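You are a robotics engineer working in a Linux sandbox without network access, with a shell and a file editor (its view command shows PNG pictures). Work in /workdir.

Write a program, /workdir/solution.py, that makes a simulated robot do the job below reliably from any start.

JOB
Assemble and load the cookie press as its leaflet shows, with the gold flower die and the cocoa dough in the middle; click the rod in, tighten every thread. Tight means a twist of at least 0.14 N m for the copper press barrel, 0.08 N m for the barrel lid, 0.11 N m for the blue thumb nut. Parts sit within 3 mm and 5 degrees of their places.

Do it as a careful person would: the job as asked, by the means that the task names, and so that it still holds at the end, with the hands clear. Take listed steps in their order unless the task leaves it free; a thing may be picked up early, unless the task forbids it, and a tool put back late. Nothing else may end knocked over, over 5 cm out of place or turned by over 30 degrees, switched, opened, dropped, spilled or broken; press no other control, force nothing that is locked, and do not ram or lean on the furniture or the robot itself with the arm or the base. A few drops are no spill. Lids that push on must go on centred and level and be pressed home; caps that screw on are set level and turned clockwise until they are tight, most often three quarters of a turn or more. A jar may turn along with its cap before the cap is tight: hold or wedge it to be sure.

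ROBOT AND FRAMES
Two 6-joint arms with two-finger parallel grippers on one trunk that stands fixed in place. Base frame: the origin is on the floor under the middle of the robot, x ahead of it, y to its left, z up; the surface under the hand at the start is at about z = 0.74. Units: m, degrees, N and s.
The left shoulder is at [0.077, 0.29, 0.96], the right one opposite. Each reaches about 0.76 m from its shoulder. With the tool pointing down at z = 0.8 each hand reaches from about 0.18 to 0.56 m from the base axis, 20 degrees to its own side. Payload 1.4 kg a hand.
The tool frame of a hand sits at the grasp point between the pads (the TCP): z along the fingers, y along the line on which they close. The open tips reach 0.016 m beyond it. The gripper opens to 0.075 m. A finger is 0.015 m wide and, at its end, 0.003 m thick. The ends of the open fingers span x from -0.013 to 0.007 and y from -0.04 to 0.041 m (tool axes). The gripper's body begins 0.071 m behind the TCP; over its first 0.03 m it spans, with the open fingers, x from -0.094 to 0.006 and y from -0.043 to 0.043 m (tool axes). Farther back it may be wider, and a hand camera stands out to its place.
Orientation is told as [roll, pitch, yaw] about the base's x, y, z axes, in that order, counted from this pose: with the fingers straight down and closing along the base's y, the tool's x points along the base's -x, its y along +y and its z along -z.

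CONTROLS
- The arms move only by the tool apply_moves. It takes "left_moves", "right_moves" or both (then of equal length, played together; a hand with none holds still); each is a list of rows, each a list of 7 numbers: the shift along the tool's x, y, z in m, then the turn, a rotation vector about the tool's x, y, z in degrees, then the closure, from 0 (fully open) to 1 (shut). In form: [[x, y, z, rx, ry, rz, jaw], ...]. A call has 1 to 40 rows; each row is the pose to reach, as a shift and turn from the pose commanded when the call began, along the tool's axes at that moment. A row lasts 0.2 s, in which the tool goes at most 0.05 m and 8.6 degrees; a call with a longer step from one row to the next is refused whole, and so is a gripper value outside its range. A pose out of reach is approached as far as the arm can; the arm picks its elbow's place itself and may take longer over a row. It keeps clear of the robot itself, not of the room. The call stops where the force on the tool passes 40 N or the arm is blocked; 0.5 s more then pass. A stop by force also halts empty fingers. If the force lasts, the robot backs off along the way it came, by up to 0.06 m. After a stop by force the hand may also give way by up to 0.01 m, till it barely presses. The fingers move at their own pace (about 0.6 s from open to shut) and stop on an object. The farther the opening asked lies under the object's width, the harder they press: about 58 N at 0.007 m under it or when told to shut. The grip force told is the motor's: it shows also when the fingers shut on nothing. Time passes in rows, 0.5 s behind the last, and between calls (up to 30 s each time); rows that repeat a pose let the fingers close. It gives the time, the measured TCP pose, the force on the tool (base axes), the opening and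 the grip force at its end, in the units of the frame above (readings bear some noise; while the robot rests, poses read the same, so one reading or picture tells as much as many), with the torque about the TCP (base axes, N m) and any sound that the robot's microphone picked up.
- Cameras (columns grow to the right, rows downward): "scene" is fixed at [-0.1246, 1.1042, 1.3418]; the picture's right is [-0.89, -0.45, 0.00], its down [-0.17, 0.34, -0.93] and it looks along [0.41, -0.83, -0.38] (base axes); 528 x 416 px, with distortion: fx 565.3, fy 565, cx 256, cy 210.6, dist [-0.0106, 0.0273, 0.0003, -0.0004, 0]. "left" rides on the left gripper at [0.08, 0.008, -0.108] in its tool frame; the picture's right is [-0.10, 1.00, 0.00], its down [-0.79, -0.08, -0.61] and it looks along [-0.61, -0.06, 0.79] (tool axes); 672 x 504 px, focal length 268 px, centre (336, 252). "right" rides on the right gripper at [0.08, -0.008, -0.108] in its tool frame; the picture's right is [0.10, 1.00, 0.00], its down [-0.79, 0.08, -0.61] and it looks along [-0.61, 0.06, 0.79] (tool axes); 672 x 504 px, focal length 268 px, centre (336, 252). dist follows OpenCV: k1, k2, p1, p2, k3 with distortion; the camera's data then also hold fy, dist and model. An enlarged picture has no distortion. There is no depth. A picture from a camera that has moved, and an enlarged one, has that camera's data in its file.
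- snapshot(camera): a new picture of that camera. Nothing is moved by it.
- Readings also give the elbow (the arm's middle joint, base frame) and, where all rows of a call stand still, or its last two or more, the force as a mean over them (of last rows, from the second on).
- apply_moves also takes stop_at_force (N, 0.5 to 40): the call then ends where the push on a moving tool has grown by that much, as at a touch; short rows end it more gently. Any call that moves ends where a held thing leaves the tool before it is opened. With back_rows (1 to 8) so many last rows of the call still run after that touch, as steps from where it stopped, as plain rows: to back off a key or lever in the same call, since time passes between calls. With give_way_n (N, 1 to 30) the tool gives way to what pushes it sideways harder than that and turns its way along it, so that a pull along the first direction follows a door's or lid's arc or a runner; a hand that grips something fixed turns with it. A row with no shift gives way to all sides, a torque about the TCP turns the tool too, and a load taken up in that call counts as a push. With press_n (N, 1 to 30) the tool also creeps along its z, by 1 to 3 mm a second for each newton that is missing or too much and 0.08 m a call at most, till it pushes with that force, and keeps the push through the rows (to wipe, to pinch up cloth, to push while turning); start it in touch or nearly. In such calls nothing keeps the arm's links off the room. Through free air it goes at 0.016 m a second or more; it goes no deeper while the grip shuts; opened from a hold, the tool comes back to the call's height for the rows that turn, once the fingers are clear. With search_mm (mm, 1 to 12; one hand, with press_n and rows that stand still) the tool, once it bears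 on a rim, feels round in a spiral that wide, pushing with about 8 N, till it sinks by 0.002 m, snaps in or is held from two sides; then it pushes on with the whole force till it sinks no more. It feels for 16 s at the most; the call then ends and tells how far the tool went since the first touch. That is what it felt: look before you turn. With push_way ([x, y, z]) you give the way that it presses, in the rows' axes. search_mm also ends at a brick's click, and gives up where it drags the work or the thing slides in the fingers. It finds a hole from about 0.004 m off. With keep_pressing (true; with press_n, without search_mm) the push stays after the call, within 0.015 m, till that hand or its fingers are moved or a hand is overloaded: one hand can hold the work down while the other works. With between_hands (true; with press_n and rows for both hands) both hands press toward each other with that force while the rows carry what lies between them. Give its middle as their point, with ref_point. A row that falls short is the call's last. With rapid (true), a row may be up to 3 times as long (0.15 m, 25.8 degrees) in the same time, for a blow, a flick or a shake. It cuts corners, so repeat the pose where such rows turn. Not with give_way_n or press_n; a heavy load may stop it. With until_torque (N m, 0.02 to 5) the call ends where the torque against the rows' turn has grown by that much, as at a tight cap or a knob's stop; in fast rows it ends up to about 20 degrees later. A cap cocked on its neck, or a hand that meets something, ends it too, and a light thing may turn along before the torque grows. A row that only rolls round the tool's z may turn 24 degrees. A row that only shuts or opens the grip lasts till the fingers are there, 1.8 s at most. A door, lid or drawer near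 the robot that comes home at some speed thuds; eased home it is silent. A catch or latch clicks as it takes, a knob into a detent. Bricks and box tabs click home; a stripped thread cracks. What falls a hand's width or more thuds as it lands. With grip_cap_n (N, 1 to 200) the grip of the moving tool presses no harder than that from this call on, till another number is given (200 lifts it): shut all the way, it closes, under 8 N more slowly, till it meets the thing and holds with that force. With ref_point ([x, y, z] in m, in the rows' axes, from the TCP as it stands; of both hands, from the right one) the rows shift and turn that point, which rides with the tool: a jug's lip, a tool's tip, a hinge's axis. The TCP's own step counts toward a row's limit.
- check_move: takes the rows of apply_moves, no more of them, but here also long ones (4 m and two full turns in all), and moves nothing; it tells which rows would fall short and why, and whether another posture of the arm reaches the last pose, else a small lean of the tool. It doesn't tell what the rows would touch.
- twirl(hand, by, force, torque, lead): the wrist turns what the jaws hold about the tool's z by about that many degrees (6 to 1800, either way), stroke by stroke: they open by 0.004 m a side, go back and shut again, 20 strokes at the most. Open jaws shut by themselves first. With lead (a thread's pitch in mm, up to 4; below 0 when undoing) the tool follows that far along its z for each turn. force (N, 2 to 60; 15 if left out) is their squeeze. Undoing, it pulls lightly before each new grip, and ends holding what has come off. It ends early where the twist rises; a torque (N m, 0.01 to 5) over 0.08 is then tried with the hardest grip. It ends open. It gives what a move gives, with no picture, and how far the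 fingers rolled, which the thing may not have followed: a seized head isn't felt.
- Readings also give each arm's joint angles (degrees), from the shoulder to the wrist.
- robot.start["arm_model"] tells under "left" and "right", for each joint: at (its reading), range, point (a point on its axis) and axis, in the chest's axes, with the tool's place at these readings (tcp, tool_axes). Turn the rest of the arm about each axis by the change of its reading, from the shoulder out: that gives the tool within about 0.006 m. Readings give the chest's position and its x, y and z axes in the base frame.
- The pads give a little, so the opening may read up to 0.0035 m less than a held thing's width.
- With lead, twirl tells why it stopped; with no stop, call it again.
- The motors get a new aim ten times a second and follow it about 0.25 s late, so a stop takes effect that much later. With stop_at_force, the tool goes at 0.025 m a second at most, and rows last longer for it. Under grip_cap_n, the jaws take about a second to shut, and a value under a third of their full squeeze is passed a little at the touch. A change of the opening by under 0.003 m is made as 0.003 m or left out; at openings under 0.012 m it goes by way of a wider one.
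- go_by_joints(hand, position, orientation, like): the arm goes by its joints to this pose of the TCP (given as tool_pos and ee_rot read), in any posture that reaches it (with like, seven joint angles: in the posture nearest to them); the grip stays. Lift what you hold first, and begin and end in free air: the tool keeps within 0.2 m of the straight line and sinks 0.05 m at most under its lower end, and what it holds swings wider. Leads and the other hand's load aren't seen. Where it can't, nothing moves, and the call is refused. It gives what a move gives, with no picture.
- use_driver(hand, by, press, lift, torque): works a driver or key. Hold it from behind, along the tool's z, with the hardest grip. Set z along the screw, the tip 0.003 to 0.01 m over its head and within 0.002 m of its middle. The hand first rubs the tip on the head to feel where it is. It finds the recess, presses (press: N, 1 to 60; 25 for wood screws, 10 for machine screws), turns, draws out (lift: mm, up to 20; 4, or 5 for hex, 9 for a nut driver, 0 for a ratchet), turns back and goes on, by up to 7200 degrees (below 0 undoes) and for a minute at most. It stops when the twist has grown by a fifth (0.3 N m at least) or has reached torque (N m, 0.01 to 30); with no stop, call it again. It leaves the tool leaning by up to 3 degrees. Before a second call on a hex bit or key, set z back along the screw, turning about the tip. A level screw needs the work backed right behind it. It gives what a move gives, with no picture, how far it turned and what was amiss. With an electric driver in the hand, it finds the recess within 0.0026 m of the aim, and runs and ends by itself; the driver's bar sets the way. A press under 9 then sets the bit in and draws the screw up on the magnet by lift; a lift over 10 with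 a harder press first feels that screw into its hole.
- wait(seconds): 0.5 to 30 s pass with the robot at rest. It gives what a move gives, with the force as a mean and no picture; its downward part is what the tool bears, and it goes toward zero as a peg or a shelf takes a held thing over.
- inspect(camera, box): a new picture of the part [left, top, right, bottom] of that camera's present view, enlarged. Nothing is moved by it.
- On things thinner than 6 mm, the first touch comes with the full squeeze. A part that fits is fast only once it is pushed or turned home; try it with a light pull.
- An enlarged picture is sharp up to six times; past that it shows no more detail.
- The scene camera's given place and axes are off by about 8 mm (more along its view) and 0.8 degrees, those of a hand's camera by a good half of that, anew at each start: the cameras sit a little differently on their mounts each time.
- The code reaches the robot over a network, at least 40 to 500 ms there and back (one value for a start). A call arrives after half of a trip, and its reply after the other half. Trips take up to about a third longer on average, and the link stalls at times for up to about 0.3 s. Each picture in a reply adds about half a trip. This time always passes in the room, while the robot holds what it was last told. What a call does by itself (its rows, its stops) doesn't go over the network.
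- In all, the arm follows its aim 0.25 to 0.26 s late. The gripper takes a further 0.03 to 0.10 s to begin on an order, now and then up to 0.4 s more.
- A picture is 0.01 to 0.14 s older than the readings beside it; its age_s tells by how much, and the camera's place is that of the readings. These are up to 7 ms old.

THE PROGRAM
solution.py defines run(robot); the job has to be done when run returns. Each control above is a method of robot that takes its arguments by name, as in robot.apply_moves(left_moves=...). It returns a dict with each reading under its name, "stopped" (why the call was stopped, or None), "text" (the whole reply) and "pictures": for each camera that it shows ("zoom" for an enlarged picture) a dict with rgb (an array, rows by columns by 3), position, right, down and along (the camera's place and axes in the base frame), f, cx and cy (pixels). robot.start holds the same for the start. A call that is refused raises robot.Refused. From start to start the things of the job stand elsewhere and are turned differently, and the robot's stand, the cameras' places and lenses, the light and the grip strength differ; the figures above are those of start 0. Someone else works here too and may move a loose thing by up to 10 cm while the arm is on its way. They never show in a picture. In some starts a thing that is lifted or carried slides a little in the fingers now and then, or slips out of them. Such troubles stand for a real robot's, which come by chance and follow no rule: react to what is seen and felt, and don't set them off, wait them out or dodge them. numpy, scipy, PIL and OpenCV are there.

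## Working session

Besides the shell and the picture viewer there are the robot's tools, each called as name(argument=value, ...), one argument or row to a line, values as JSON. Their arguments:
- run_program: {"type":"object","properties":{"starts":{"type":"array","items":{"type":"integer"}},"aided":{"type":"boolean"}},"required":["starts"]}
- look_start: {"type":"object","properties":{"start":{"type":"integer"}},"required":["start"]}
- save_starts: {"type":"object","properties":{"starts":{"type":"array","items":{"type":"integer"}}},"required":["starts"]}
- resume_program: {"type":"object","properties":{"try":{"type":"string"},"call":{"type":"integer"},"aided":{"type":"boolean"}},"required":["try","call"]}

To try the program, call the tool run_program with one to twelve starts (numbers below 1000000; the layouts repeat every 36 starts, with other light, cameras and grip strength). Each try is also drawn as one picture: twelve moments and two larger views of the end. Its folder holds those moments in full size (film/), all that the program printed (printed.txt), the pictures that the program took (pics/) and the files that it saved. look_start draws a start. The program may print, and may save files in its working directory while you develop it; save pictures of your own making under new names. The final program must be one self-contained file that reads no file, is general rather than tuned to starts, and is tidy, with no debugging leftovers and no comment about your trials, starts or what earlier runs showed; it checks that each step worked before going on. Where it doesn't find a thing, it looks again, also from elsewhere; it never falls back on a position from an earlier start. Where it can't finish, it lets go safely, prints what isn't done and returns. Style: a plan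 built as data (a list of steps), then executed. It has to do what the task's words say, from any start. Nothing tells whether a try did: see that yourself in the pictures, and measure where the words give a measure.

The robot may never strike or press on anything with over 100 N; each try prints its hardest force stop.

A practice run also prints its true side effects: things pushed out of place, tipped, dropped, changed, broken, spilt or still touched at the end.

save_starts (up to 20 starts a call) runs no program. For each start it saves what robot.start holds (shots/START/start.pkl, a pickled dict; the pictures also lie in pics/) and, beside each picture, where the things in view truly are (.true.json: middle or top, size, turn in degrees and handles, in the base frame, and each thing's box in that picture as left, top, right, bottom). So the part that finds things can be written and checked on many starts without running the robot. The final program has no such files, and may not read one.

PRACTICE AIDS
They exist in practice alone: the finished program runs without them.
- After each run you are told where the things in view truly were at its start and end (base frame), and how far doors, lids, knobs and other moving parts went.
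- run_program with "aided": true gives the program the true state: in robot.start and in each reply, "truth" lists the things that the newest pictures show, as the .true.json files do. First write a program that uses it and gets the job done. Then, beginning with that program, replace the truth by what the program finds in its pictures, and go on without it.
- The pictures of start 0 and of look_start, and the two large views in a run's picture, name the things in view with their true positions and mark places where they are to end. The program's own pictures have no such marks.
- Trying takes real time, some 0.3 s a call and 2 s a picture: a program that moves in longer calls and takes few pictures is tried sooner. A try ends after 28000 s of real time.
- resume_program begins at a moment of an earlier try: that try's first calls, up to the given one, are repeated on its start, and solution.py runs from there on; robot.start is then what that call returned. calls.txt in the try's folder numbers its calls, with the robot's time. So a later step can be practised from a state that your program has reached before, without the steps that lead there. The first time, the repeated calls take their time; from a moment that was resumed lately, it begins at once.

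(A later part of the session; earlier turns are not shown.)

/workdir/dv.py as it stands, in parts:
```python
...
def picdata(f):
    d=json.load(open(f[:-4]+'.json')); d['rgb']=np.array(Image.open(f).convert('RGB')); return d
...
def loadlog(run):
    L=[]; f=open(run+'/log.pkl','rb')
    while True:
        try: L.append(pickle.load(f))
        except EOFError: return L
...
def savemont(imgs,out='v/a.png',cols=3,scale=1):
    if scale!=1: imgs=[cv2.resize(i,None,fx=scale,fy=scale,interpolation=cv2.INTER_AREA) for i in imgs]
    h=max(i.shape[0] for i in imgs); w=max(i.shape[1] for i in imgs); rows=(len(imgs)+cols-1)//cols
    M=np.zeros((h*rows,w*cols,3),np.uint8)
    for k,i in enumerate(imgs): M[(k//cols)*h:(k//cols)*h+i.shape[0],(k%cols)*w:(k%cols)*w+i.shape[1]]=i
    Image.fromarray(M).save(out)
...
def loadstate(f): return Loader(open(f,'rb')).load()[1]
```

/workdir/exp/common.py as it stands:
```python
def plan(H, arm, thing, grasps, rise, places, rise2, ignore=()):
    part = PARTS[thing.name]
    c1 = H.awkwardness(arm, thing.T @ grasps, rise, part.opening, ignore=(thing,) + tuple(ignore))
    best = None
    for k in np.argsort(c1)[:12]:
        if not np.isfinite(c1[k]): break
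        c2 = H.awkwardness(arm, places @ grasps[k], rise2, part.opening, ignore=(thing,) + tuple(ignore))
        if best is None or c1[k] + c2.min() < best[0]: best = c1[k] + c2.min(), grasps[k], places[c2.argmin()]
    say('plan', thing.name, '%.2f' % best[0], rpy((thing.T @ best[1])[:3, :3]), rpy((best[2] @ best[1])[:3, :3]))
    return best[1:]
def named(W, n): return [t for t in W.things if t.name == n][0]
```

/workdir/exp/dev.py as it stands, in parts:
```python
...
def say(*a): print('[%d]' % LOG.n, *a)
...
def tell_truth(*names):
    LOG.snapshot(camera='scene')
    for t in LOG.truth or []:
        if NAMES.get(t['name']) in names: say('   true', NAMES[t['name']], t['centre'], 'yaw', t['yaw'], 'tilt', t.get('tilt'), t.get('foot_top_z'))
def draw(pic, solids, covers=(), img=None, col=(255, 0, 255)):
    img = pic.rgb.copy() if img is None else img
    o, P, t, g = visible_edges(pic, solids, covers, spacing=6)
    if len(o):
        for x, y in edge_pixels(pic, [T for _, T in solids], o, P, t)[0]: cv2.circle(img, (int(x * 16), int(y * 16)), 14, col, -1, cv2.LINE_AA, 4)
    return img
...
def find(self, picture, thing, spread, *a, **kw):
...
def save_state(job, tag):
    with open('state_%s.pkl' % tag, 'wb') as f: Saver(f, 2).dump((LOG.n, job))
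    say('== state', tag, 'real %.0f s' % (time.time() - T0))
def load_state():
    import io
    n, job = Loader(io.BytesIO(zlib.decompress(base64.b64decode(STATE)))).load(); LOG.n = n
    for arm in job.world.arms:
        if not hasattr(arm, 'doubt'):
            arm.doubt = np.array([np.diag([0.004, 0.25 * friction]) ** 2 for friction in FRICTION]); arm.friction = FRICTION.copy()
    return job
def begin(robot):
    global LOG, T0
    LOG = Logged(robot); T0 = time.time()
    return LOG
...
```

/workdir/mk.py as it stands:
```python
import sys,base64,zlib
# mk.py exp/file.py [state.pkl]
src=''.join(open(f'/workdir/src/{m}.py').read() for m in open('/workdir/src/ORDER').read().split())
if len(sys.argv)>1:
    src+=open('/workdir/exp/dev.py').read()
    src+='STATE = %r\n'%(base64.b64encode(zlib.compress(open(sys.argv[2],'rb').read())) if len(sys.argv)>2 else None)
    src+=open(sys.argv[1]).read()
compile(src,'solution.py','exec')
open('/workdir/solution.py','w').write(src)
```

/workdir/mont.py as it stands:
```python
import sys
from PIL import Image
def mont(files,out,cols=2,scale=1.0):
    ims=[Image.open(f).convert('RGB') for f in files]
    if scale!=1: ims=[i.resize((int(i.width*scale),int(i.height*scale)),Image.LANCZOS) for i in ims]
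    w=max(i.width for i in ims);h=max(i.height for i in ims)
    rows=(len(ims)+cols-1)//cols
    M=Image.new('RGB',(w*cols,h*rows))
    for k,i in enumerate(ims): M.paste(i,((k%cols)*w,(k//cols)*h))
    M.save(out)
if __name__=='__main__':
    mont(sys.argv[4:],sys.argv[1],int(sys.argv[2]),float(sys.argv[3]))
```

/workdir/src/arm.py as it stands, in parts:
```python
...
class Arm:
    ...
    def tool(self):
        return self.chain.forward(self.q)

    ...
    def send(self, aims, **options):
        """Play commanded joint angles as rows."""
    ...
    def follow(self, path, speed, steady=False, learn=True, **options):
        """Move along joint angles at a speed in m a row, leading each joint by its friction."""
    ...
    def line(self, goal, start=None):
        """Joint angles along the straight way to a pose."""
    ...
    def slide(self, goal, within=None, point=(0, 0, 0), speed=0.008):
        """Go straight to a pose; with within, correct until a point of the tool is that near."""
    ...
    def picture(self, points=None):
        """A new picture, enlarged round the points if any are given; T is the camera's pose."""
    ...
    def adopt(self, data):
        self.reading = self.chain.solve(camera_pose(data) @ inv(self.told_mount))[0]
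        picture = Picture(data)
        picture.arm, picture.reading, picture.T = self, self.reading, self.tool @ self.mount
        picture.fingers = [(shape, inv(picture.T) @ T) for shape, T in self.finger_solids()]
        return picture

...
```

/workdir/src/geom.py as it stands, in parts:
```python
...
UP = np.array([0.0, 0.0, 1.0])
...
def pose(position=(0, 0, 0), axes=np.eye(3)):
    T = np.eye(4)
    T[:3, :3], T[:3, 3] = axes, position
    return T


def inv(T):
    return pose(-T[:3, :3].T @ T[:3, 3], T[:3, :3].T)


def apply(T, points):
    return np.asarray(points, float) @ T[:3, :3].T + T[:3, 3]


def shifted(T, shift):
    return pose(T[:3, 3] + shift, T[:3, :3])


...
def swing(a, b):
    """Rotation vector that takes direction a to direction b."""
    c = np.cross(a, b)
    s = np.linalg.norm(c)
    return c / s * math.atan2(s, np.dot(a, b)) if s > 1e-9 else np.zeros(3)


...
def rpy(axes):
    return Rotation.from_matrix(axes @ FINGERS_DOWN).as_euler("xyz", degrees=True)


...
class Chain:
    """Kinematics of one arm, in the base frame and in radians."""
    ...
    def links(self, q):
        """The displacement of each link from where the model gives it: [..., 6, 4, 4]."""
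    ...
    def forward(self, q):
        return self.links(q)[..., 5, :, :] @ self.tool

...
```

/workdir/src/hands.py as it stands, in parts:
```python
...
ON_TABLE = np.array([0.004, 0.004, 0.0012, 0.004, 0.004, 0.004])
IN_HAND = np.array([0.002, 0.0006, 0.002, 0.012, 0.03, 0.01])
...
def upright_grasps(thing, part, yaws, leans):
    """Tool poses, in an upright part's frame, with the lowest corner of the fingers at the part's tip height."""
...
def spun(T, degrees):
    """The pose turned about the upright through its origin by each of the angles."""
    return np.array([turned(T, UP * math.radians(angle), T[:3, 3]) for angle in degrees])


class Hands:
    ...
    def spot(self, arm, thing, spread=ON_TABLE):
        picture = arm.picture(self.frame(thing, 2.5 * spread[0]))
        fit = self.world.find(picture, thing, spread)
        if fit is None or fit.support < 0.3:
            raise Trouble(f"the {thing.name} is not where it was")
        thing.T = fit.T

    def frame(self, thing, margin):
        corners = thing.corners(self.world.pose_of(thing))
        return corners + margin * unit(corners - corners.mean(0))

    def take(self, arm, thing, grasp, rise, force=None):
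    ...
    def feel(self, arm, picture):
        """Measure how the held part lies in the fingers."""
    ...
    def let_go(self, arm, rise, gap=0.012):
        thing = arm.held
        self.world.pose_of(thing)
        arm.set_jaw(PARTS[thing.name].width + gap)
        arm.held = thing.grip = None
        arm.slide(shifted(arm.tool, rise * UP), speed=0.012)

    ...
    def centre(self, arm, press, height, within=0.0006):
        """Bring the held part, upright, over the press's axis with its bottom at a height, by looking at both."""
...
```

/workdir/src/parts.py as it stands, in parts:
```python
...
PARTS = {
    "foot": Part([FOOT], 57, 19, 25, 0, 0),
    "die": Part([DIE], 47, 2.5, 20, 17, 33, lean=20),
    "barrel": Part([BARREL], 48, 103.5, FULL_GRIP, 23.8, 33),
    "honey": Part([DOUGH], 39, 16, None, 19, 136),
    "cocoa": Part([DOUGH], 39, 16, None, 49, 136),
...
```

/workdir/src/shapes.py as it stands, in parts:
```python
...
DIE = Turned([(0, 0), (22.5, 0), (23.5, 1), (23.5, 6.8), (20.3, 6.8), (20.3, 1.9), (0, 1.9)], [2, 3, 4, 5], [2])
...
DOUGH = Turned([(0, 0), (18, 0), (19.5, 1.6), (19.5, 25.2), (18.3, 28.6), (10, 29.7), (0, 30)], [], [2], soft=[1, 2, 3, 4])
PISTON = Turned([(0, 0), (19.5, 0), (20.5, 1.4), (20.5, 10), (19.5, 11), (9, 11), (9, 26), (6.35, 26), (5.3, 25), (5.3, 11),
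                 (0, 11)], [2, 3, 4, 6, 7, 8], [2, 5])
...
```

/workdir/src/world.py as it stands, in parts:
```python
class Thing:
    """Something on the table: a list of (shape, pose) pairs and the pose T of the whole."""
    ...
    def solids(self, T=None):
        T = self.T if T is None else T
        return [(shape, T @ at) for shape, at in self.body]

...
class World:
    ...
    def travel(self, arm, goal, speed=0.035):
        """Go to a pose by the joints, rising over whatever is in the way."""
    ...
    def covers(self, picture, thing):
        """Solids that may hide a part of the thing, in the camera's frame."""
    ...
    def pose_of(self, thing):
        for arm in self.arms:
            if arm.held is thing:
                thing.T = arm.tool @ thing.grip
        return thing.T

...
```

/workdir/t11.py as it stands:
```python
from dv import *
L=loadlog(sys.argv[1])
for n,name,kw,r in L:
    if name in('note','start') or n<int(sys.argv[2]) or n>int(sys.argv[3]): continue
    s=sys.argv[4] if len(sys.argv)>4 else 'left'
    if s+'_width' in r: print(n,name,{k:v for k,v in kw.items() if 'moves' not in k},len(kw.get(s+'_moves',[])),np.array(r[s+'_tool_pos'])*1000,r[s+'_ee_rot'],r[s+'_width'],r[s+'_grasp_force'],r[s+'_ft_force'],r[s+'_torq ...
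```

resume_program(
  try="034_start0",
  call=227,
  aided=true,
)

```text
start 0: the program ran to its end; ended at 532 s after 76 calls; force stops 0; side effects: none; picture: runs/035_start0/film.png
truly, at the start (base frame, m): cookie press foot middle [0.433, 0.132, 0.756], turned 97.0 degrees; flower die middle [0.393, 0.33, 0.763], turned -88.0 degrees; honey dough round middle [0.402, -0.089, 0.759], turned -92.0 degrees; cocoa dough round middle [0.342, -0.051, 0.759], turned -92.0 degrees; honey dough round middle [0.34, -0.122, 0.759], turned -92.0 degrees; press piston middle [0.25, 0.153, 0.753], turned 9.0 degrees; press handle middle [0.322, 0.085, 0.746], turned 58.0 degrees; copper press barrel middle [0.524, 0.199, 0.765], turned -90.0 degrees; piston rod middle [0.506, -0.034, 0.795], turned -83.0 degrees; barrel lid middle [0.543, 0.08, 0.751], turned -148.0 degrees; blue thumb nut middle [0.255, 0.093, 0.748], turned -69.0 degrees; dough plate middle [0.362, -0.088, 0.746], turned -92.0 degrees; star die middle [0.313, 0.327, 0.763], turned -88.0 degrees; rod holder middle [0.506, -0.034, 0.756], turned -83.0 degrees; die holder middle [0.393, 0.33, 0.75], turned -88.0 degrees; ribbon die middle [0.473, 0.334, 0.763], turned -88.0 degrees
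truly, at the end (base frame, m): cookie press foot middle [0.347, 0.194, 0.756], turned 37.0 degrees; press piston middle [0.346, 0.194, 0.861], turned 59.0 degrees; press handle middle [0.322, 0.085, 0.746], turned 58.0 degrees; copper press barrel middle [0.347, 0.194, 0.82], turned -165.0 degrees; piston rod middle [0.506, -0.034, 0.795], turned -83.0 degrees; barrel lid middle [0.543, 0.08, 0.751], turned -148.0 degrees; blue thumb nut middle [0.255, 0.093, 0.748], turned -69.0 degrees; star die middle [0.313, 0.327, 0.763], turned -88.0 degrees; die holder middle [0.393, 0.33, 0.75], turned -88.0 degrees; ribbon die middle [0.473, 0.334, 0.763], turned -88.0 degrees; rod holder middle [0.506, -0.034, 0.756], turned -83.0 degrees; dough plate middle [0.361, -0.088, 0.746], turned -92.0 degrees; sugar bee middle [0.495, 0.51, 0.764], turned 0.0 degrees; cookie press leaflet middle [0.75, 0.137, 0.873], turned -85.0 degrees; sugar flower middle [0.495, 0.555, 0.762], turned 0.0 degrees
3] turn [ 0.06 -0.01 -0.03]
[250]   find foot sup 0.91 seen 808 shift [ 0.19 -0.56  0.34] turn [-0.14 -0.01  0.  ]
[250] [353.42 187.11 883.09] [351.6  187.22 741.85]
[251] in [351.45 187.75 866.85] [-0.8  0.  -0.3] []
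[254] []
[255] []
[256]   find foot sup 0.90 seen 930 shift [-0.66 -0.18  0.28] turn [ 0.07 -0.06 -0.  ]
[256] plan honey 3.88 [  0. -10. -62.] [  0.26  -9.54 -15.05]
[258]   find honey sup 0.70 seen 155 shift [-1.77 -0.8   3.01] turn [-0.08  0.37 -0.  ]
[272] width 0.0381 4.5 []
[273] width 0.0381 4.1 []
[274]   find honey sup 0.81 seen 137 shift [-0.3   0.02 -0.01] turn [ 1.14 -0.03 -0.07]
[275] width 0.0381 3.5 []
[275] == state over79 real 44 s
[276]   find honey sup 0.91 seen 136 shift [-0.27  0.17  0.34] turn [-0.38 -0.1  -0.04]
[276]   find foot sup 0.87 seen 835 shift [ 0.16  1.27 -0.39] turn [ 0.02  0.09 -0.  ]
[278]   find honey sup 0.91 seen 135 shift [-0.04 -0.    0.05] turn [ 0.13  0.5  -0.01]
[278]   find foot sup 0.87 seen 831 shift [ 0.14 -0.23 -0.1 ] turn [-0.05  0.01  0.  ]
[278] [352.7  188.   884.13] [351.25 188.08 741.65]
[279] in [351.58 187.91 864.22] [ 1.3 -0.6  1.2] []
[282] []
[283] []
[284]   find foot sup 0.87 seen 940 shift [-0.16 -0.58  0.87] turn [ 0.01 -0.11 -0.  ]
[284] == state dough real 55 s
[284] plan piston 2.48 [  0.   0. -66.] [ -0.5   0.1 -15. ]
[286]   find piston sup 0.82 seen 448 shift [ 3.2  -5.31 -0.08] turn [-0.04  0.38  0.  ]
[290] width 0.0166 22.2 []
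[291] width 0.0166 21.9 []
[292]   find piston sup 0.89 seen 331 shift [-0.18 -0.   -0.21] turn [-0.11  0.1  -0.  ]
[293] width 0.0166 22.2 []
[293] == state over109 real 72 s
[294]   find piston sup 0.80 seen 329 shift [-0.04  0.03  0.04] turn [ 0.06  0.09 -0.  ]
[294]   find foot sup 0.88 seen 766 shift [-0.99  0.99 -0.86] turn [0.   0.13 0.  ]
[296]   find piston sup 0.82 seen 329 shift [-0.01 -0.01 -0.02] turn [-0.03  0.04  0.  ]
[296]   find foot sup 0.87 seen 763 shift [ 0.6   0.67 -0.19] turn [ 0.11 -0.03 -0.  ]
[296] [351.79 189.02 883.01] [350.71 189.16 741.47]
[297] in [351.23 188.3  855.85] [-0.2 -0.4  0.7] []
[300] []
[301] []
[302]   find foot sup 0.73 seen 1131 shift [-0.87 -1.25  0.68] turn [-0.04 -0.02  0.  ]
[302] == state piston real 89 s
[303]    true honey [0.346, 0.193, 0.775] yaw -62.0 tilt 0 [0.76, 0.789]
[303]    true cocoa [0.347, 0.194, 0.804] yaw -66.0 tilt 0 [0.789, 0.819]
[303]    true honey [0.348, 0.193, 0.834] yaw -45.0 tilt 0 [0.819, 0.848]
[303]    true piston [0.346, 0.194, 0.861] yaw 59.0 tilt 0 [0.848, 0.874]
```

```bash
cd /workdir
cat >> exp/common.py <<'EOF'
def heard(arm): return [l for l in arm.text.split('\n') if not l.startswith(('left', 'right', 'chest', 't:', 'truth'))]
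EOF
cat exp/common.py > exp/m15.py && cat >> exp/m15.py <<'EOF'
def run(robot):
    robot = begin(robot); H = load_state(); W = H.world; arm = W.left
    press = named(W, 'foot'); press.body = [b for b in press.body if b[0] not in (DOUGH, PISTON, DIE)]
    piston = Thing('piston', [PISTON], shifted(press.T, 0.108 * UP)); W.things.append(piston)
    thing = named(W, 'rod'); part = PARTS['rod']; Y = range(0, 360, 15)
    G, D = plan(H, arm, thing, upright_grasps(thing, part, Y, (0, 10, 20)), 0.06, spun(shifted(press.T, 0.12 * UP), Y), 0.03, ignore=())
    H.take(arm, thing, G, 0.06); say('width', arm.width, arm.squeeze, heard(arm))
    H.feel(arm, arm.picture(H.frame(thing, 0.02)))
    arm.slide(shifted(arm.tool, 0.05 * UP), speed=0.004); H.feel(arm, arm.picture(H.frame(thing, 0.005)))
    W.travel(arm, shifted(D, 0.03 * UP) @ inv(thing.grip))
    H.centre(arm, press, 0.142, 0.001)
    H.spot(arm, piston, np.array([.0015, .0015, .001, .01, .01, .01]))
    save_state(H, 'rodover')
    D = W.pose_of(thing); say(D[:3, 3] * 1000, piston.T[:3, 3] * 1000)
    arm.follow(arm.line(pose(apply(piston.T, [0, 0, 0.020]), D[:3, :3]) @ inv(thing.grip)), 0.003, learn=False)
    say('in', W.pose_of(thing)[:3, 3] * 1000, arm.force, heard(arm)); arm.picture(H.frame(thing, 0.01)); tell_truth('rod', 'piston')
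    for n in (5, 12, 20, 28):
        arm.send(np.array([arm.aim] * 8), press_n=n); say(n, W.pose_of(thing)[:3, 3] * 1000, arm.force, heard(arm))
        if 'click' in arm.text: break
    tell_truth('rod', 'piston', 'honey')
    H.feel(arm, arm.picture(H.frame(thing, 0.01)))
    H.let_go(arm, 0.07); H.spot(arm, thing); tell_truth('rod', 'piston')
    save_state(H, 'rod')
EOF
python3 mk.py exp/m15.py runs/035_start0/state_piston.pkl
```

```text
(no output)
```

resume_program(
  try="035_start0",
  call=302,
  aided=true,
)

```text
start 0: the program crashed; ended at 532 s after 0 calls; force stops 0; side effects: none; picture: runs/036_start0/film.png
truly, at the start (base frame, m): cookie press foot middle [0.433, 0.132, 0.756], turned 97.0 degrees; flower die middle [0.393, 0.33, 0.763], turned -88.0 degrees; honey dough round middle [0.402, -0.089, 0.759], turned -92.0 degrees; cocoa dough round middle [0.342, -0.051, 0.759], turned -92.0 degrees; honey dough round middle [0.34, -0.122, 0.759], turned -92.0 degrees; press piston middle [0.25, 0.153, 0.753], turned 9.0 degrees; press handle middle [0.322, 0.085, 0.746], turned 58.0 degrees; copper press barrel middle [0.524, 0.199, 0.765], turned -90.0 degrees; piston rod middle [0.506, -0.034, 0.795], turned -83.0 degrees; barrel lid middle [0.543, 0.08, 0.751], turned -148.0 degrees; blue thumb nut middle [0.255, 0.093, 0.748], turned -69.0 degrees; dough plate middle [0.362, -0.088, 0.746], turned -92.0 degrees; star die middle [0.313, 0.327, 0.763], turned -88.0 degrees; rod holder middle [0.506, -0.034, 0.756], turned -83.0 degrees; die holder middle [0.393, 0.33, 0.75], turned -88.0 degrees; ribbon die middle [0.473, 0.334, 0.763], turned -88.0 degrees
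truly, at the end (base frame, m): cookie press foot middle [0.347, 0.194, 0.756], turned 37.0 degrees; cocoa dough round middle [0.347, 0.194, 0.804], turned -67.0 degrees; honey dough round middle [0.346, 0.193, 0.834], turned -47.0 degrees; press piston middle [0.347, 0.194, 0.861], turned 61.0 degrees; press handle middle [0.322, 0.085, 0.746], turned 58.0 degrees; copper press barrel middle [0.347, 0.194, 0.82], turned -165.0 degrees; piston rod middle [0.506, -0.034, 0.795], turned -83.0 degrees; barrel lid middle [0.543, 0.08, 0.751], turned -148.0 degrees; blue thumb nut middle [0.255, 0.093, 0.748], turned -69.0 degrees; star die middle [0.313, 0.327, 0.763], turned -88.0 degrees; die holder middle [0.393, 0.33, 0.75], turned -88.0 degrees; ribbon die middle [0.473, 0.334, 0.763], turned -88.0 degrees; rod holder middle [0.506, -0.034, 0.756], turned -83.0 degrees; dough plate middle [0.361, -0.088, 0.746], turned -92.0 degrees; sugar bee middle [0.495, 0.51, 0.764], turned 0.0 degrees; cookie press leaflet middle [0.75, 0.137, 0.873], turned -85.0 degrees
Traceback (most recent call last):
  File "solution.py", line 1132, in run
    G, D = plan(H, arm, thing, upright_grasps(thing, part, Y, (0, 10, 20)), 0.06, spun(shifted(press.T, 0.12 * UP), Y), 0.03, ignore=())
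           ~~~~^^^^^^^^^^^^^^^^^^^^^^^^^^^^^^^^^^^^^^^^^^^^^^^^^^^^^^^^^^^^^^^^^^^^^^^^^^^^^^^^^^^^^^^^^^^^^^^^^^^^^^^^^^^^^^^^^^^^^^^^^
  File "solution.py", line 1123, in plan
    say('plan', thing.name, '%.2f' % best[0], rpy((thing.T @ best[1])[:3, :3]), rpy((best[2] @ best[1])[:3, :3]))
                                     ~~~~^^^
TypeError: 'NoneType' object is not subscriptable
```

```bash
cd /workdir && sed -i 's/Y, (0, 10, 20)), 0.06/Y, (0, 10, 20, 30, 40)), 0.06/; s/press_n=n);/press_n=n, push_way=(-arm.tool[2, :3]).tolist());/' exp/m15.py && python3 mk.py exp/m15.py runs/035_start0/state_piston.pkl
```

```text
(no output)
```

resume_program(
  try="035_start0",
  call=302,
  aided=true,
)

```text
start 0: the program crashed; ended at 580 s after 36 calls; force stops 0; side effects: cp dough3 broken; picture: runs/037_start0/film.png
truly, at the start (base frame, m): cookie press foot middle [0.433, 0.132, 0.756], turned 97.0 degrees; flower die middle [0.393, 0.33, 0.763], turned -88.0 degrees; honey dough round middle [0.402, -0.089, 0.759], turned -92.0 degrees; cocoa dough round middle [0.342, -0.051, 0.759], turned -92.0 degrees; honey dough round middle [0.34, -0.122, 0.759], turned -92.0 degrees; press piston middle [0.25, 0.153, 0.753], turned 9.0 degrees; press handle middle [0.322, 0.085, 0.746], turned 58.0 degrees; copper press barrel middle [0.524, 0.199, 0.765], turned -90.0 degrees; piston rod middle [0.506, -0.034, 0.795], turned -83.0 degrees; barrel lid middle [0.543, 0.08, 0.751], turned -148.0 degrees; blue thumb nut middle [0.255, 0.093, 0.748], turned -69.0 degrees; dough plate middle [0.362, -0.088, 0.746], turned -92.0 degrees; star die middle [0.313, 0.327, 0.763], turned -88.0 degrees; rod holder middle [0.506, -0.034, 0.756],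 turned -83.0 degrees; die holder middle [0.393, 0.33, 0.75], turned -88.0 degrees; ribbon die middle [0.473, 0.334, 0.763], turned -88.0 degrees
truly, at the end (base frame, m): cookie press foot middle [0.349, 0.195, 0.756], turned 34.0 degrees; press piston middle [0.349, 0.195, 0.835], turned 48.0 degrees; press handle middle [0.322, 0.085, 0.746], turned 58.0 degrees; copper press barrel middle [0.349, 0.195, 0.82], turned -168.0 degrees; piston rod middle [0.349, 0.195, 0.88], turned -67.0 degrees; barrel lid middle [0.543, 0.08, 0.751], turned -148.0 degrees; blue thumb nut middle [0.255, 0.093, 0.748], turned -69.0 degrees; star die middle [0.313, 0.327, 0.763], turned -88.0 degrees; die holder middle [0.393, 0.33, 0.75], turned -88.0 degrees; ribbon die middle [0.473, 0.334, 0.763], turned -88.0 degrees; rod holder middle [0.505, -0.036, 0.756], turned -83.0 degrees; dough plate middle [0.361, -0.088, 0.746], turned -92.0 degrees; sugar bee middle [0.495, 0.51, 0.764], turned 0.0 degrees; cookie press leaflet middle [0.75, 0.137, 0.873], turned -85.0 degrees; sugar flower middle [0.495, 0.555, 0.762], turned 0.0 degrees
[302] plan rod 6.30 [  0. -30. -38.] [  0.51 -29.61 -15.26]
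[304]   find rod sup 0.77 seen 192 shift [-0.29 -6.53  0.11] turn [-0.36  0.37 -0.08]
[315] width 0.0089 57.8 []
[316]   find rod sup 0.70 seen 112 shift [ 0.39 -0.58  1.16] turn [-0.53 -0.57 -0.09]
[318]   find rod sup 0.73 seen 171 shift [-0.38  0.15 -0.09] turn [ 0.06  0.9  -0.07]
[320]   find rod sup 0.65 seen 173 shift [ 1.39 -0.5  -0.81] turn [0.38 1.01 0.04]
[320]   find foot sup 0.90 seen 558 shift [2.4  0.67 0.73] turn [-0.04 -0.12  0.  ]
[323]   find rod sup 0.65 seen 172 shift [ 0.91 -0.25 -0.34] turn [0.1  0.11 0.02]
[323]   find foot sup 0.90 seen 590 shift [-0.25 -1.68 -0.07] turn [-0.11  0.04  0.  ]
[325]   find rod sup 0.65 seen 171 shift [ 0.18 -0.01 -0.07] turn [-0.05  0.16 -0.01]
[325]   find foot sup 0.89 seen 590 shift [-0.11 -0.86  0.18] turn [ 0.01 -0.01 -0.  ]
[326]   find piston sup 0.90 seen 211 shift [ 1.45 -0.67  1.67] turn [-0.08  0.19  0.  ]
[326] == state rodover real 30 s
[326] [353.86 186.36 884.76] [351.26 187.24 851.83]
[327] in [353.28 187.26 875.11] [-0.8  0.   6.9] []
[329]    true piston [0.348, 0.194, 0.861] yaw 61.0 tilt 1 [0.848, 0.874]
[329]    true rod [0.344, 0.195, 0.921] yaw -59.0 tilt 2 [0.874, 0.968]
[330] 5 [353.28 187.16 874.91] [-1.31  0.24  6.43] []
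[331] 12 [352.44 186.44 847.94] [-1.06  0.44  5.68] ['heard: crash']
[332] 20 [359.33 184.94 831.88] [-3.73  1.12 14.44] ['heard: snap']
[333] 28 [398.   175.6  835.39] [-7.34  2.77 22.31] []
[334]    true piston [0.369, 0.19, 0.84] yaw 50.0 tilt 12 [0.821, 0.858]
[334]    true rod [0.378, 0.187, 0.884] yaw -67.0 tilt 12 [0.837, 0.931]
[335]   find rod sup 0.49 seen 95 shift [-6.68  1.79  4.13] turn [1.35 3.15 0.24]
[335]   find rod sup 0.53 seen 71 shift [-5.98  0.69 21.16] turn [ 5.6  12.17  0.36]
[338]   find rod sup 0.30 seen 201 shift [-2.17  1.61 -2.92] turn [-0.09  0.04  0.02]
Traceback (most recent call last):
  File "solution.py", line 1148, in run
    H.let_go(arm, 0.07); H.spot(arm, thing); tell_truth('rod', 'piston')
                         ~~~~~~^^^^^^^^^^^^
  File "solution.py", line 937, in spot
    raise Trouble(f"the {thing.name} is not where it was")
<run_path>.Trouble: the rod is not where it was
```

```bash
cd /workdir && cat dv.py | head -40; cat > t18.py <<'EOF'
from dv import *
X=[];Y=[]
for run in ('runs/035_start0','runs/037_start0','runs/018_start0','runs/012_start0'):
    L=loadlog(run); st=L[0][3]
    ch=Chain(st['arm_model']['left'],pose(st['chest position'],np.array(st['chest axes']).T)) if 'arm_model' in st else ch
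    for n,name,tag,d in L:
        if name=='note' and tag=='send' and d['side']=='left' and not d['adrift'] and not d['options']:
            q=d['q1']; lk=ch.links(q); p=ch.forward(q)[:3,3]
            ax=np.array([lk[j,:3,:3]@ch.axes[j] for j in range(6)]); pt=np.array([apply(lk[j],ch.points[j]) for j in range(6)])
            tau=np.cross(ax,p-pt)@d['force']+ax@d['torque']
            X.append(d['aims'][-1]-q); Y.append(tau)
X=np.array(X);Y=np.array(Y); print(len(X))
for j in range(6):
    A=np.c_[X[:,j],np.ones(len(X))]; c=np.linalg.lstsq(A,Y[:,j],rcond=None)[0]; print(j,c,np.std(A@c-Y[:,j]),np.std(Y[:,j]),np.degrees(X[:,j].std()))
EOF
python3 t18.py; python3 mont.py v/a.png 3 0.62 runs/037_start0/fit_{304,316,318,325,326,338}.jpg
```

```text
import sys,json,pickle,glob,os,time
for _m in open('/workdir/src/ORDER').read().split(): exec(compile(open(f'/workdir/src/{_m}.py').read(),f'/workdir/src/{_m}.py','exec'))
_s=open('/workdir/exp/dev.py').read(); exec(_s[_s.index('NAMES ='):_s.index('def tell_truth')]); exec(_s[_s.index('def draw'):_s.index('_find =')])
from PIL import Image
np.set_printoptions(precision=2,suppress=True,linewidth=200)
def picdata(f):
    d=json.load(open(f[:-4]+'.json')); d['rgb']=np.array(Image.open(f).convert('RGB')); return d
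def loadpic(f):
    d=picdata(f); p=Picture(d); p.T=camera_pose(d); p.name=f
    return p
def loadlog(run):
    L=[]; f=open(run+'/log.pkl','rb')
    while True:
        try: L.append(pickle.load(f))
        except EOFError: return L
class Fake:
    def __init__(s,run):
        s.L=loadlog(run); s.start=dict(s.L[0][3]); s.start['pictures']={h:picdata(f'{run}/pics/000_{h}.png') for h in ('left','right')}
def savemont(imgs,out='v/a.png',cols=3,scale=1):
    if scale!=1: imgs=[cv2.resize(i,None,fx=scale,fy=scale,interpolation=cv2.INTER_AREA) for i in imgs]
    h=max(i.shape[0] for i in imgs); w=max(i.shape[1] for i in imgs); rows=(len(imgs)+cols-1)//cols
    M=np.zeros((h*rows,w*cols,3),np.uint8)
    for k,i in enumerate(imgs): M[(k//cols)*h:(k//cols)*h+i.shape[0],(k%cols)*w:(k%cols)*w+i.shape[1]]=i
    Image.fromarray(M).save(out)
class Loader(pickle.Unpickler):
    def persistent_load(self, p):
        return None if p[0] in('robot','none') else PARTS[p[1]] if p[0] == 'part' else globals()[p[1]]
def loadstate(f): return Loader(open(f,'rb')).load()[1]
84
0 [-11.71   0.04] 0.24530275532362425 0.24729448290919584 0.15327199075473913
1 [-15.33   0.13] 0.48661623813268257 0.5302910949917381 0.7874135840374961
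2 [-42.84   0.04] 0.579887718692489 0.6845851077820132 0.48658196845520024
3 [1.08 0.08] 0.5117752829603691 0.5118545131698187 0.475713938223094
4 [-6.18 -0.01] 0.10902672182925068 0.1183532943536366 0.4267810830406999
5 [-4.19  0.01] 0.04859611051340263 0.05127013047145025 0.22356013669274433
```

View /workdir/v/a.png

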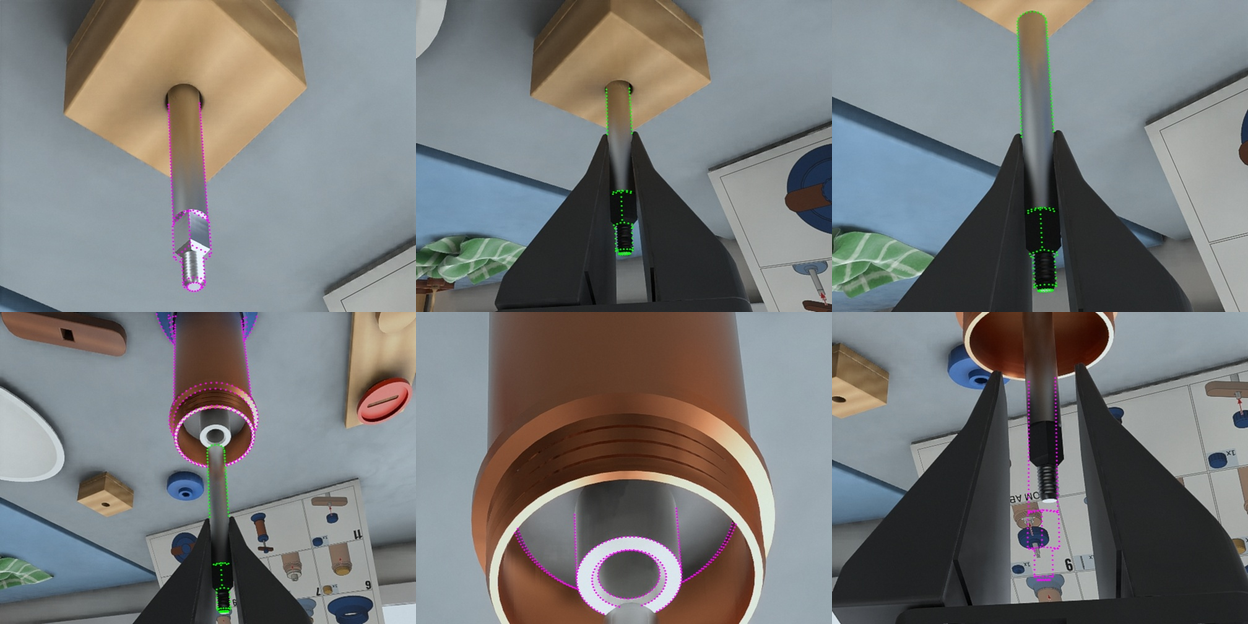

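```bash
cd /workdir && ls runs/037_start0/pics | grep png | tr '\n' ' '; python3 - <<'EOF'
from dv import *
fs=sorted(glob.glob('runs/037_start0/pics/*zoom.png'))+[]
fs=[f for f in sorted(glob.glob('runs/037_start0/pics/*.png')) if 'scene' not in f]
print(fs[-6:])
ims=[np.array(Image.open(f).convert('RGB')) for f in fs[-5:-2]]
savemont([cv2.resize(ims[0][100:300,230:450],None,fx=2.5,fy=2.5),ims[1],ims[2]],cols=3,scale=0.75)
EOF
```

```text
352_zoom.png 354_zoom.png 366_zoom.png 368_zoom.png 370_zoom.png 374_zoom.png 376_zoom.png 377_zoom.png 379_zoom.png 380_scene.png 385_scene.png 386_zoom.png 389_zoom.png ['runs/037_start0/pics/374_zoom.png', 'runs/037_start0/pics/376_zoom.png', 'runs/037_start0/pics/377_zoom.png', 'runs/037_start0/pics/379_zoom.png', 'runs/037_start0/pics/386_zoom.png', 'runs/037_start0/pics/389_zoom.png']
```

View /workdir/v/a.png

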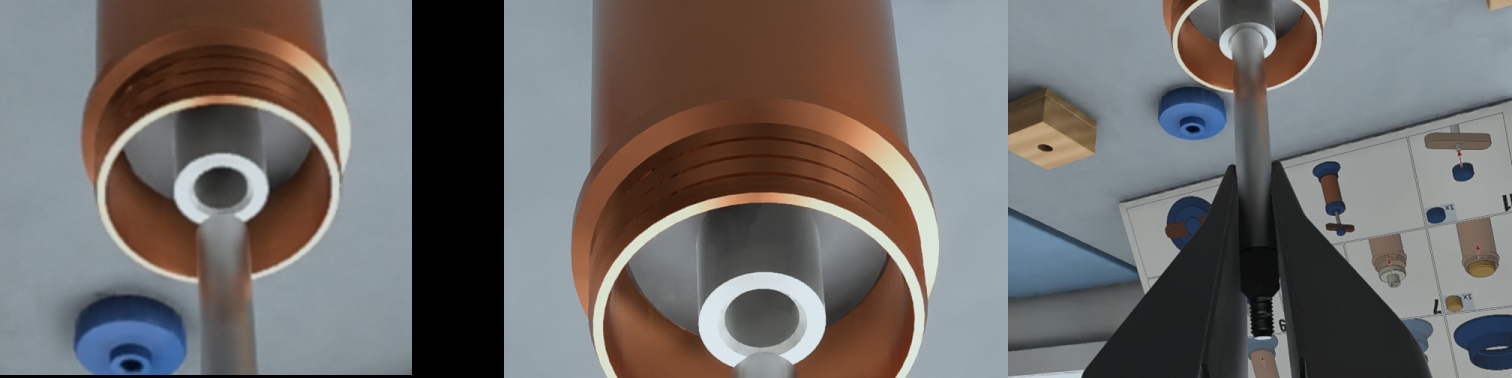

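```bash
cd /workdir && python3 - <<'EOF'
from dv import *
im=np.array(Image.open('runs/037_start0/pics/379_zoom.png').convert('RGB'))
savemont([cv2.resize(im[0:140,240:400],None,fx=4,fy=4,interpolation=cv2.INTER_CUBIC)],cols=1)
L=loadlog('runs/037_start0')
for n,name,kw,r in L:
    if name!='note' and n in (328,329,334):
        print(n,name,[ (t['name'],t['centre'],t.get('size'),t.get('tilt')) for t in r.get('truth',[]) if 'rod' in t['name'] or 'piston' in t['name'] or 'barrel' in t['name']])
EOF
python3 t11.py runs/037_start0 325 333
```

```text
328 inspect [('press piston', [0.348, 0.194, 0.861], [0.041, 0.041, 0.026], 1), ('copper press barrel', [0.347, 0.194, 0.82], [0.053, 0.053, 0.112], 0), ('piston rod', [0.344, 0.195, 0.921], [0.01, 0.01, 0.094], 2), ('barrel lid', [0.543, 0.08, 0.751], [0.057, 0.057, 0.022], 0), ('rod holder', [0.505, -0.036, 0.756], [0.056, 0.056, 0.032], 0)]
329 snapshot [('press piston', [0.348, 0.194, 0.861], [0.041, 0.041, 0.026], 1), ('copper press barrel', [0.347, 0.194, 0.82], [0.053, 0.053, 0.112], 0), ('piston rod', [0.344, 0.195, 0.921], [0.01, 0.01, 0.094], 2), ('barrel lid', [0.543, 0.08, 0.751], [0.057, 0.057, 0.022], 0), ('rod holder', [0.505, -0.036, 0.756], [0.056, 0.056, 0.032], 0)]
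334 snapshot [('press piston', [0.369, 0.19, 0.84], [0.041, 0.041, 0.026], 12), ('copper press barrel', [0.365, 0.191, 0.826], [0.053, 0.053, 0.112], 12), ('piston rod', [0.378, 0.187, 0.884], [0.01, 0.01, 0.094], 12), ('barrel lid', [0.543, 0.08, 0.751], [0.057, 0.057, 0.022], 0), ('rod holder', [0.505, -0.036, 0.756], [0.056, 0.056, 0.032], 0)]
327 apply_moves {} 8 [345.4 195.2 932.3] [0.2, -31.5, -12.1] 0.0089 57.7 [-0.8, 0.0, 6.9] [0.04, 0.22, 0.0] None ["left joints allow a turn about the tool's z of: [130.0, -110.0]"]
330 apply_moves {'press_n': 5, 'push_way': [0.5273779549879358, 0.004078807170433839, 0.8496210072289936]} 8 [345.4 195.1 932.1] [0.2, -31.5, -12.1] 0.0089 58.2 [-0.3, 0.9, 6.6] [0.05, 0.17, 0.02] None ["left joints allow a turn about the tool's z of: [130.0, -110.0]"]
331 apply_moves {'press_n': 12, 'push_way': [0.5258800205455957, 0.00340261168763366, 0.8505519538656459]} 8 [344.4 194.6 905.4] [0.1, -31.3, -12.0] 0.0089 57.9 [-4.0, 0.8, 13.0] [0.11, 0.37, 0.02] None ["left joints allow a turn about the tool's z of: [130.0, -110.0]"]
332 apply_moves {'press_n': 20, 'push_way': [0.5228735228662577, 0.0050599294245289835, 0.8523952581987116]} 8 [349.3 193.6 889.4] [0.1, -32.9, -12.0] 0.0089 58.0 [-6.6, 2.9, 19.2] [0.18, 0.57, 0.03] None ["left joints allow a turn about the tool's z of: [130.0, -110.0]"]
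333 apply_moves {'press_n': 28, 'push_way': [0.5465196297101581, 0.003804612531438192, 0.8374376509716756]} 8 [379.4 186.3 891.6] [-0.1, -40.9, -11.3] 0.0089 58.1 [-4.0, 2.3, 16.7] [0.14, 0.48, -0.06] None ["left joints allow a turn about the tool's z of: [130.0, -110.0]"]
```

View /workdir/v/a.png

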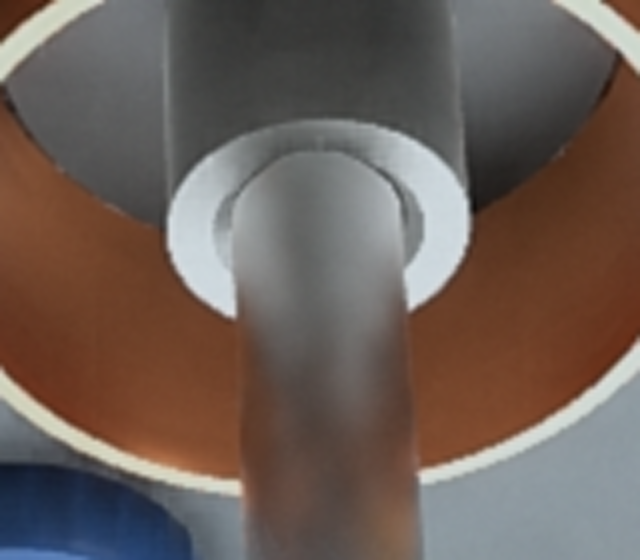

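```bash
cd /workdir && ls runs | head -12; for r in 001 002 003; do ls runs/${r}_*/pics 2>/dev/null | grep png | tr '\n' ' '; echo; done; ls v
```

```text
003_start0
004_start0
005_start0
005_start36
006_start0
007_start0
008_start0
009_start0
010_start0
011_start0
012_start0
013_start0


000_left.png 000_right.png 000_scene.png 001_zoom.png 002_zoom.png 003_zoom.png 004_zoom.png 005_zoom.png 006_zoom.png 007_zoom.png 008_zoom.png 009_zoom.png 010_zoom.png 011_zoom.png 012_zoom.png 
C.pkl
a.png
b.png
c.png
fr.npy
```

```bash
cd /workdir && ls pics runs/004_start0/pics | tr '\n' ' '; python3 mont.py v/a.png 5 0.35 runs/003_start0/pics/0*zoom.png runs/004_start0/pics/00[1-8]*.png
```

```text
pics:  runs/004_start0/pics: 000_left.json 000_left.png 000_right.json 000_right.png 000_scene.json 000_scene.png 005_left.json 005_left.png 006_zoom.json 006_zoom.png 
```

View /workdir/v/a.png

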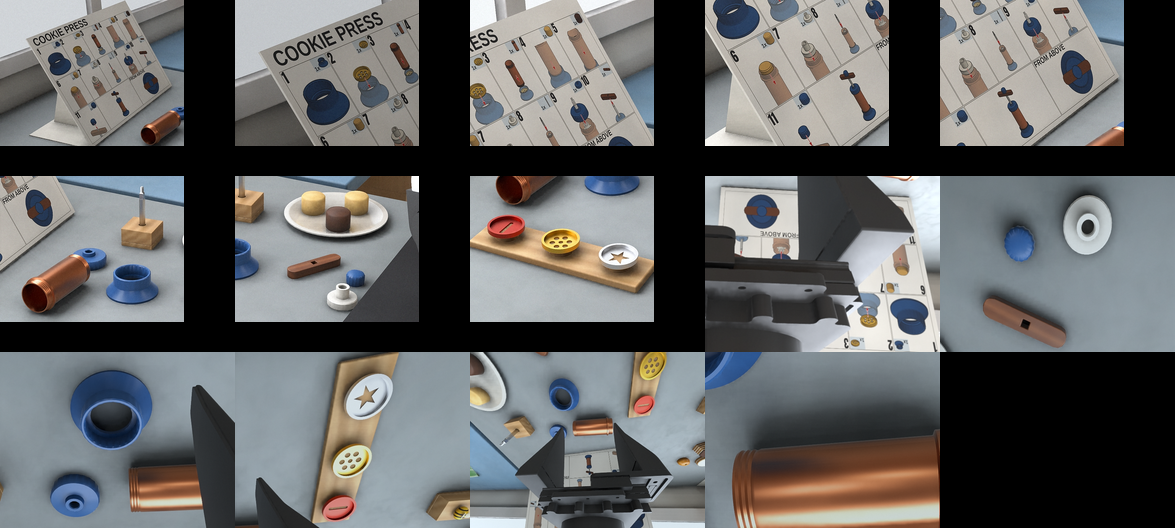

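```bash
cd /workdir && python3 - <<'EOF'
from dv import *
a=np.array(Image.open('runs/003_start0/pics/005_zoom.png').convert('RGB'))
b=np.array(Image.open('runs/037_start0/pics/379_zoom.png').convert('RGB'))[::-1,::-1]
c=np.array(Image.open('runs/037_start0/pics/389_zoom.png').convert('RGB'))[::-1,::-1]
savemont([cv2.resize(a,None,fx=1.3,fy=1.3,interpolation=cv2.INTER_CUBIC),c],cols=2)
EOF
```

```text
(no output)
```

View /workdir/v/a.png

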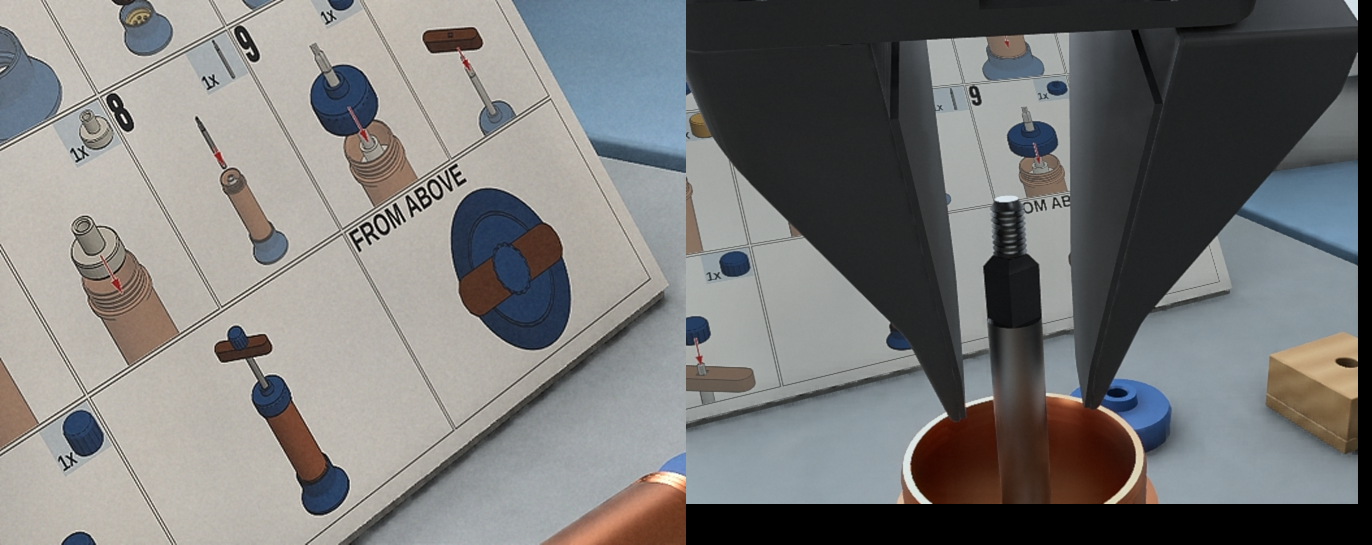

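```bash
cd /workdir && cat > t19.py <<'EOF'
from dv import *
H=loadstate('runs/037_start0/state_rodover.pkl'); W=H.world; arm=W.left; rod=arm.held
press=[t for t in W.things if t.name=='foot'][0]; piston=[t for t in W.things if t.name=='piston'][0]
ims=[]
for f in ('374','376','377','379'):
    p=arm.adopt(picdata(f'runs/037_start0/pics/{f}_zoom.png'))
    print(f,'tool',arm.tool[:3,3]*1000,rpy(arm.tool[:3,:3]))
    img=None
    for t,sp in ((press,ON_TABLE),(piston,np.array([.002,.002,.002,.02,.02,.01])),(rod,IN_HAND)):
        fit=W.find(p,t,sp,arm.tool[:3,:3] if t is rod else np.eye(3))
        if fit: print('  ',t.name,'%.2f'%fit.support,apply(fit.T,[0,0,{'foot':.136,'piston':.026,'rod':0}[t.name]])*1000,np.degrees(swing(UP,fit.T[:3,2])), (inv(arm.tool)@fit.T)[:3,3]*1000 if t is rod else '');img=draw(p,t.solids(inv(p.T)@fit.T),W.covers(p,t),img)
    ims.append(img)
savemont([cv2.resize(ims[3][0:252,160:496],None,fx=2,fy=2),ims[3]],cols=2)
EOF
python3 t19.py
```

```text
374 tool [350.67 188.8  946.78] [ -0.14 -31.63 -14.79]
   foot 0.90 [353.21 187.16 878.78] [-0.11  0.51  0.  ] 
   piston 0.79 [351.8  188.21 877.68] [-0.16  1.01  0.  ] 
   rod 0.64 [354.31 187.59 884.61] [ 0.14  0.08 -0.  ] [29.34 -0.11 54.94]
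376 tool [350.4  187.75 946.97] [ -0.24 -31.62 -14.77]
   foot 0.89 [353.06 186.28 878.98] [-0.1  0.5  0. ] 
   piston 0.76 [351.69 187.31 877.86] [-0.26  1.39  0.  ] 
   rod 0.66 [353.98 186.34 884.75] [-0.04  0.26  0.  ] [29.37 -0.21 54.99]
377 tool [350.29 187.73 946.97] [ -0.25 -31.62 -14.77]
   foot 0.94 [352.77 186.34 879.29] [-0.13  0.47  0.  ] 
   piston 0.90 [351.52 187.29 877.94] [-0.04  0.82  0.  ] 
   rod 0.78 [354.72 186.07 883.86] [-0.26 -0.75  0.  ] [29.07 -0.23 56.2 ]
379 tool [349.75 188.33 937.08] [ -0.28 -31.83 -14.7 ]
   foot 0.94 [353.61 186.78 878.42] [-0.07  0.43  0.  ] 
   piston 0.86 [353.4  187.   876.94] [ 0.51  1.67 -0.  ] 
   rod 0.68 [353.17 186.99 875.09] [-0.14 -0.1   0.  ] [29.59 -0.17 54.59]
```

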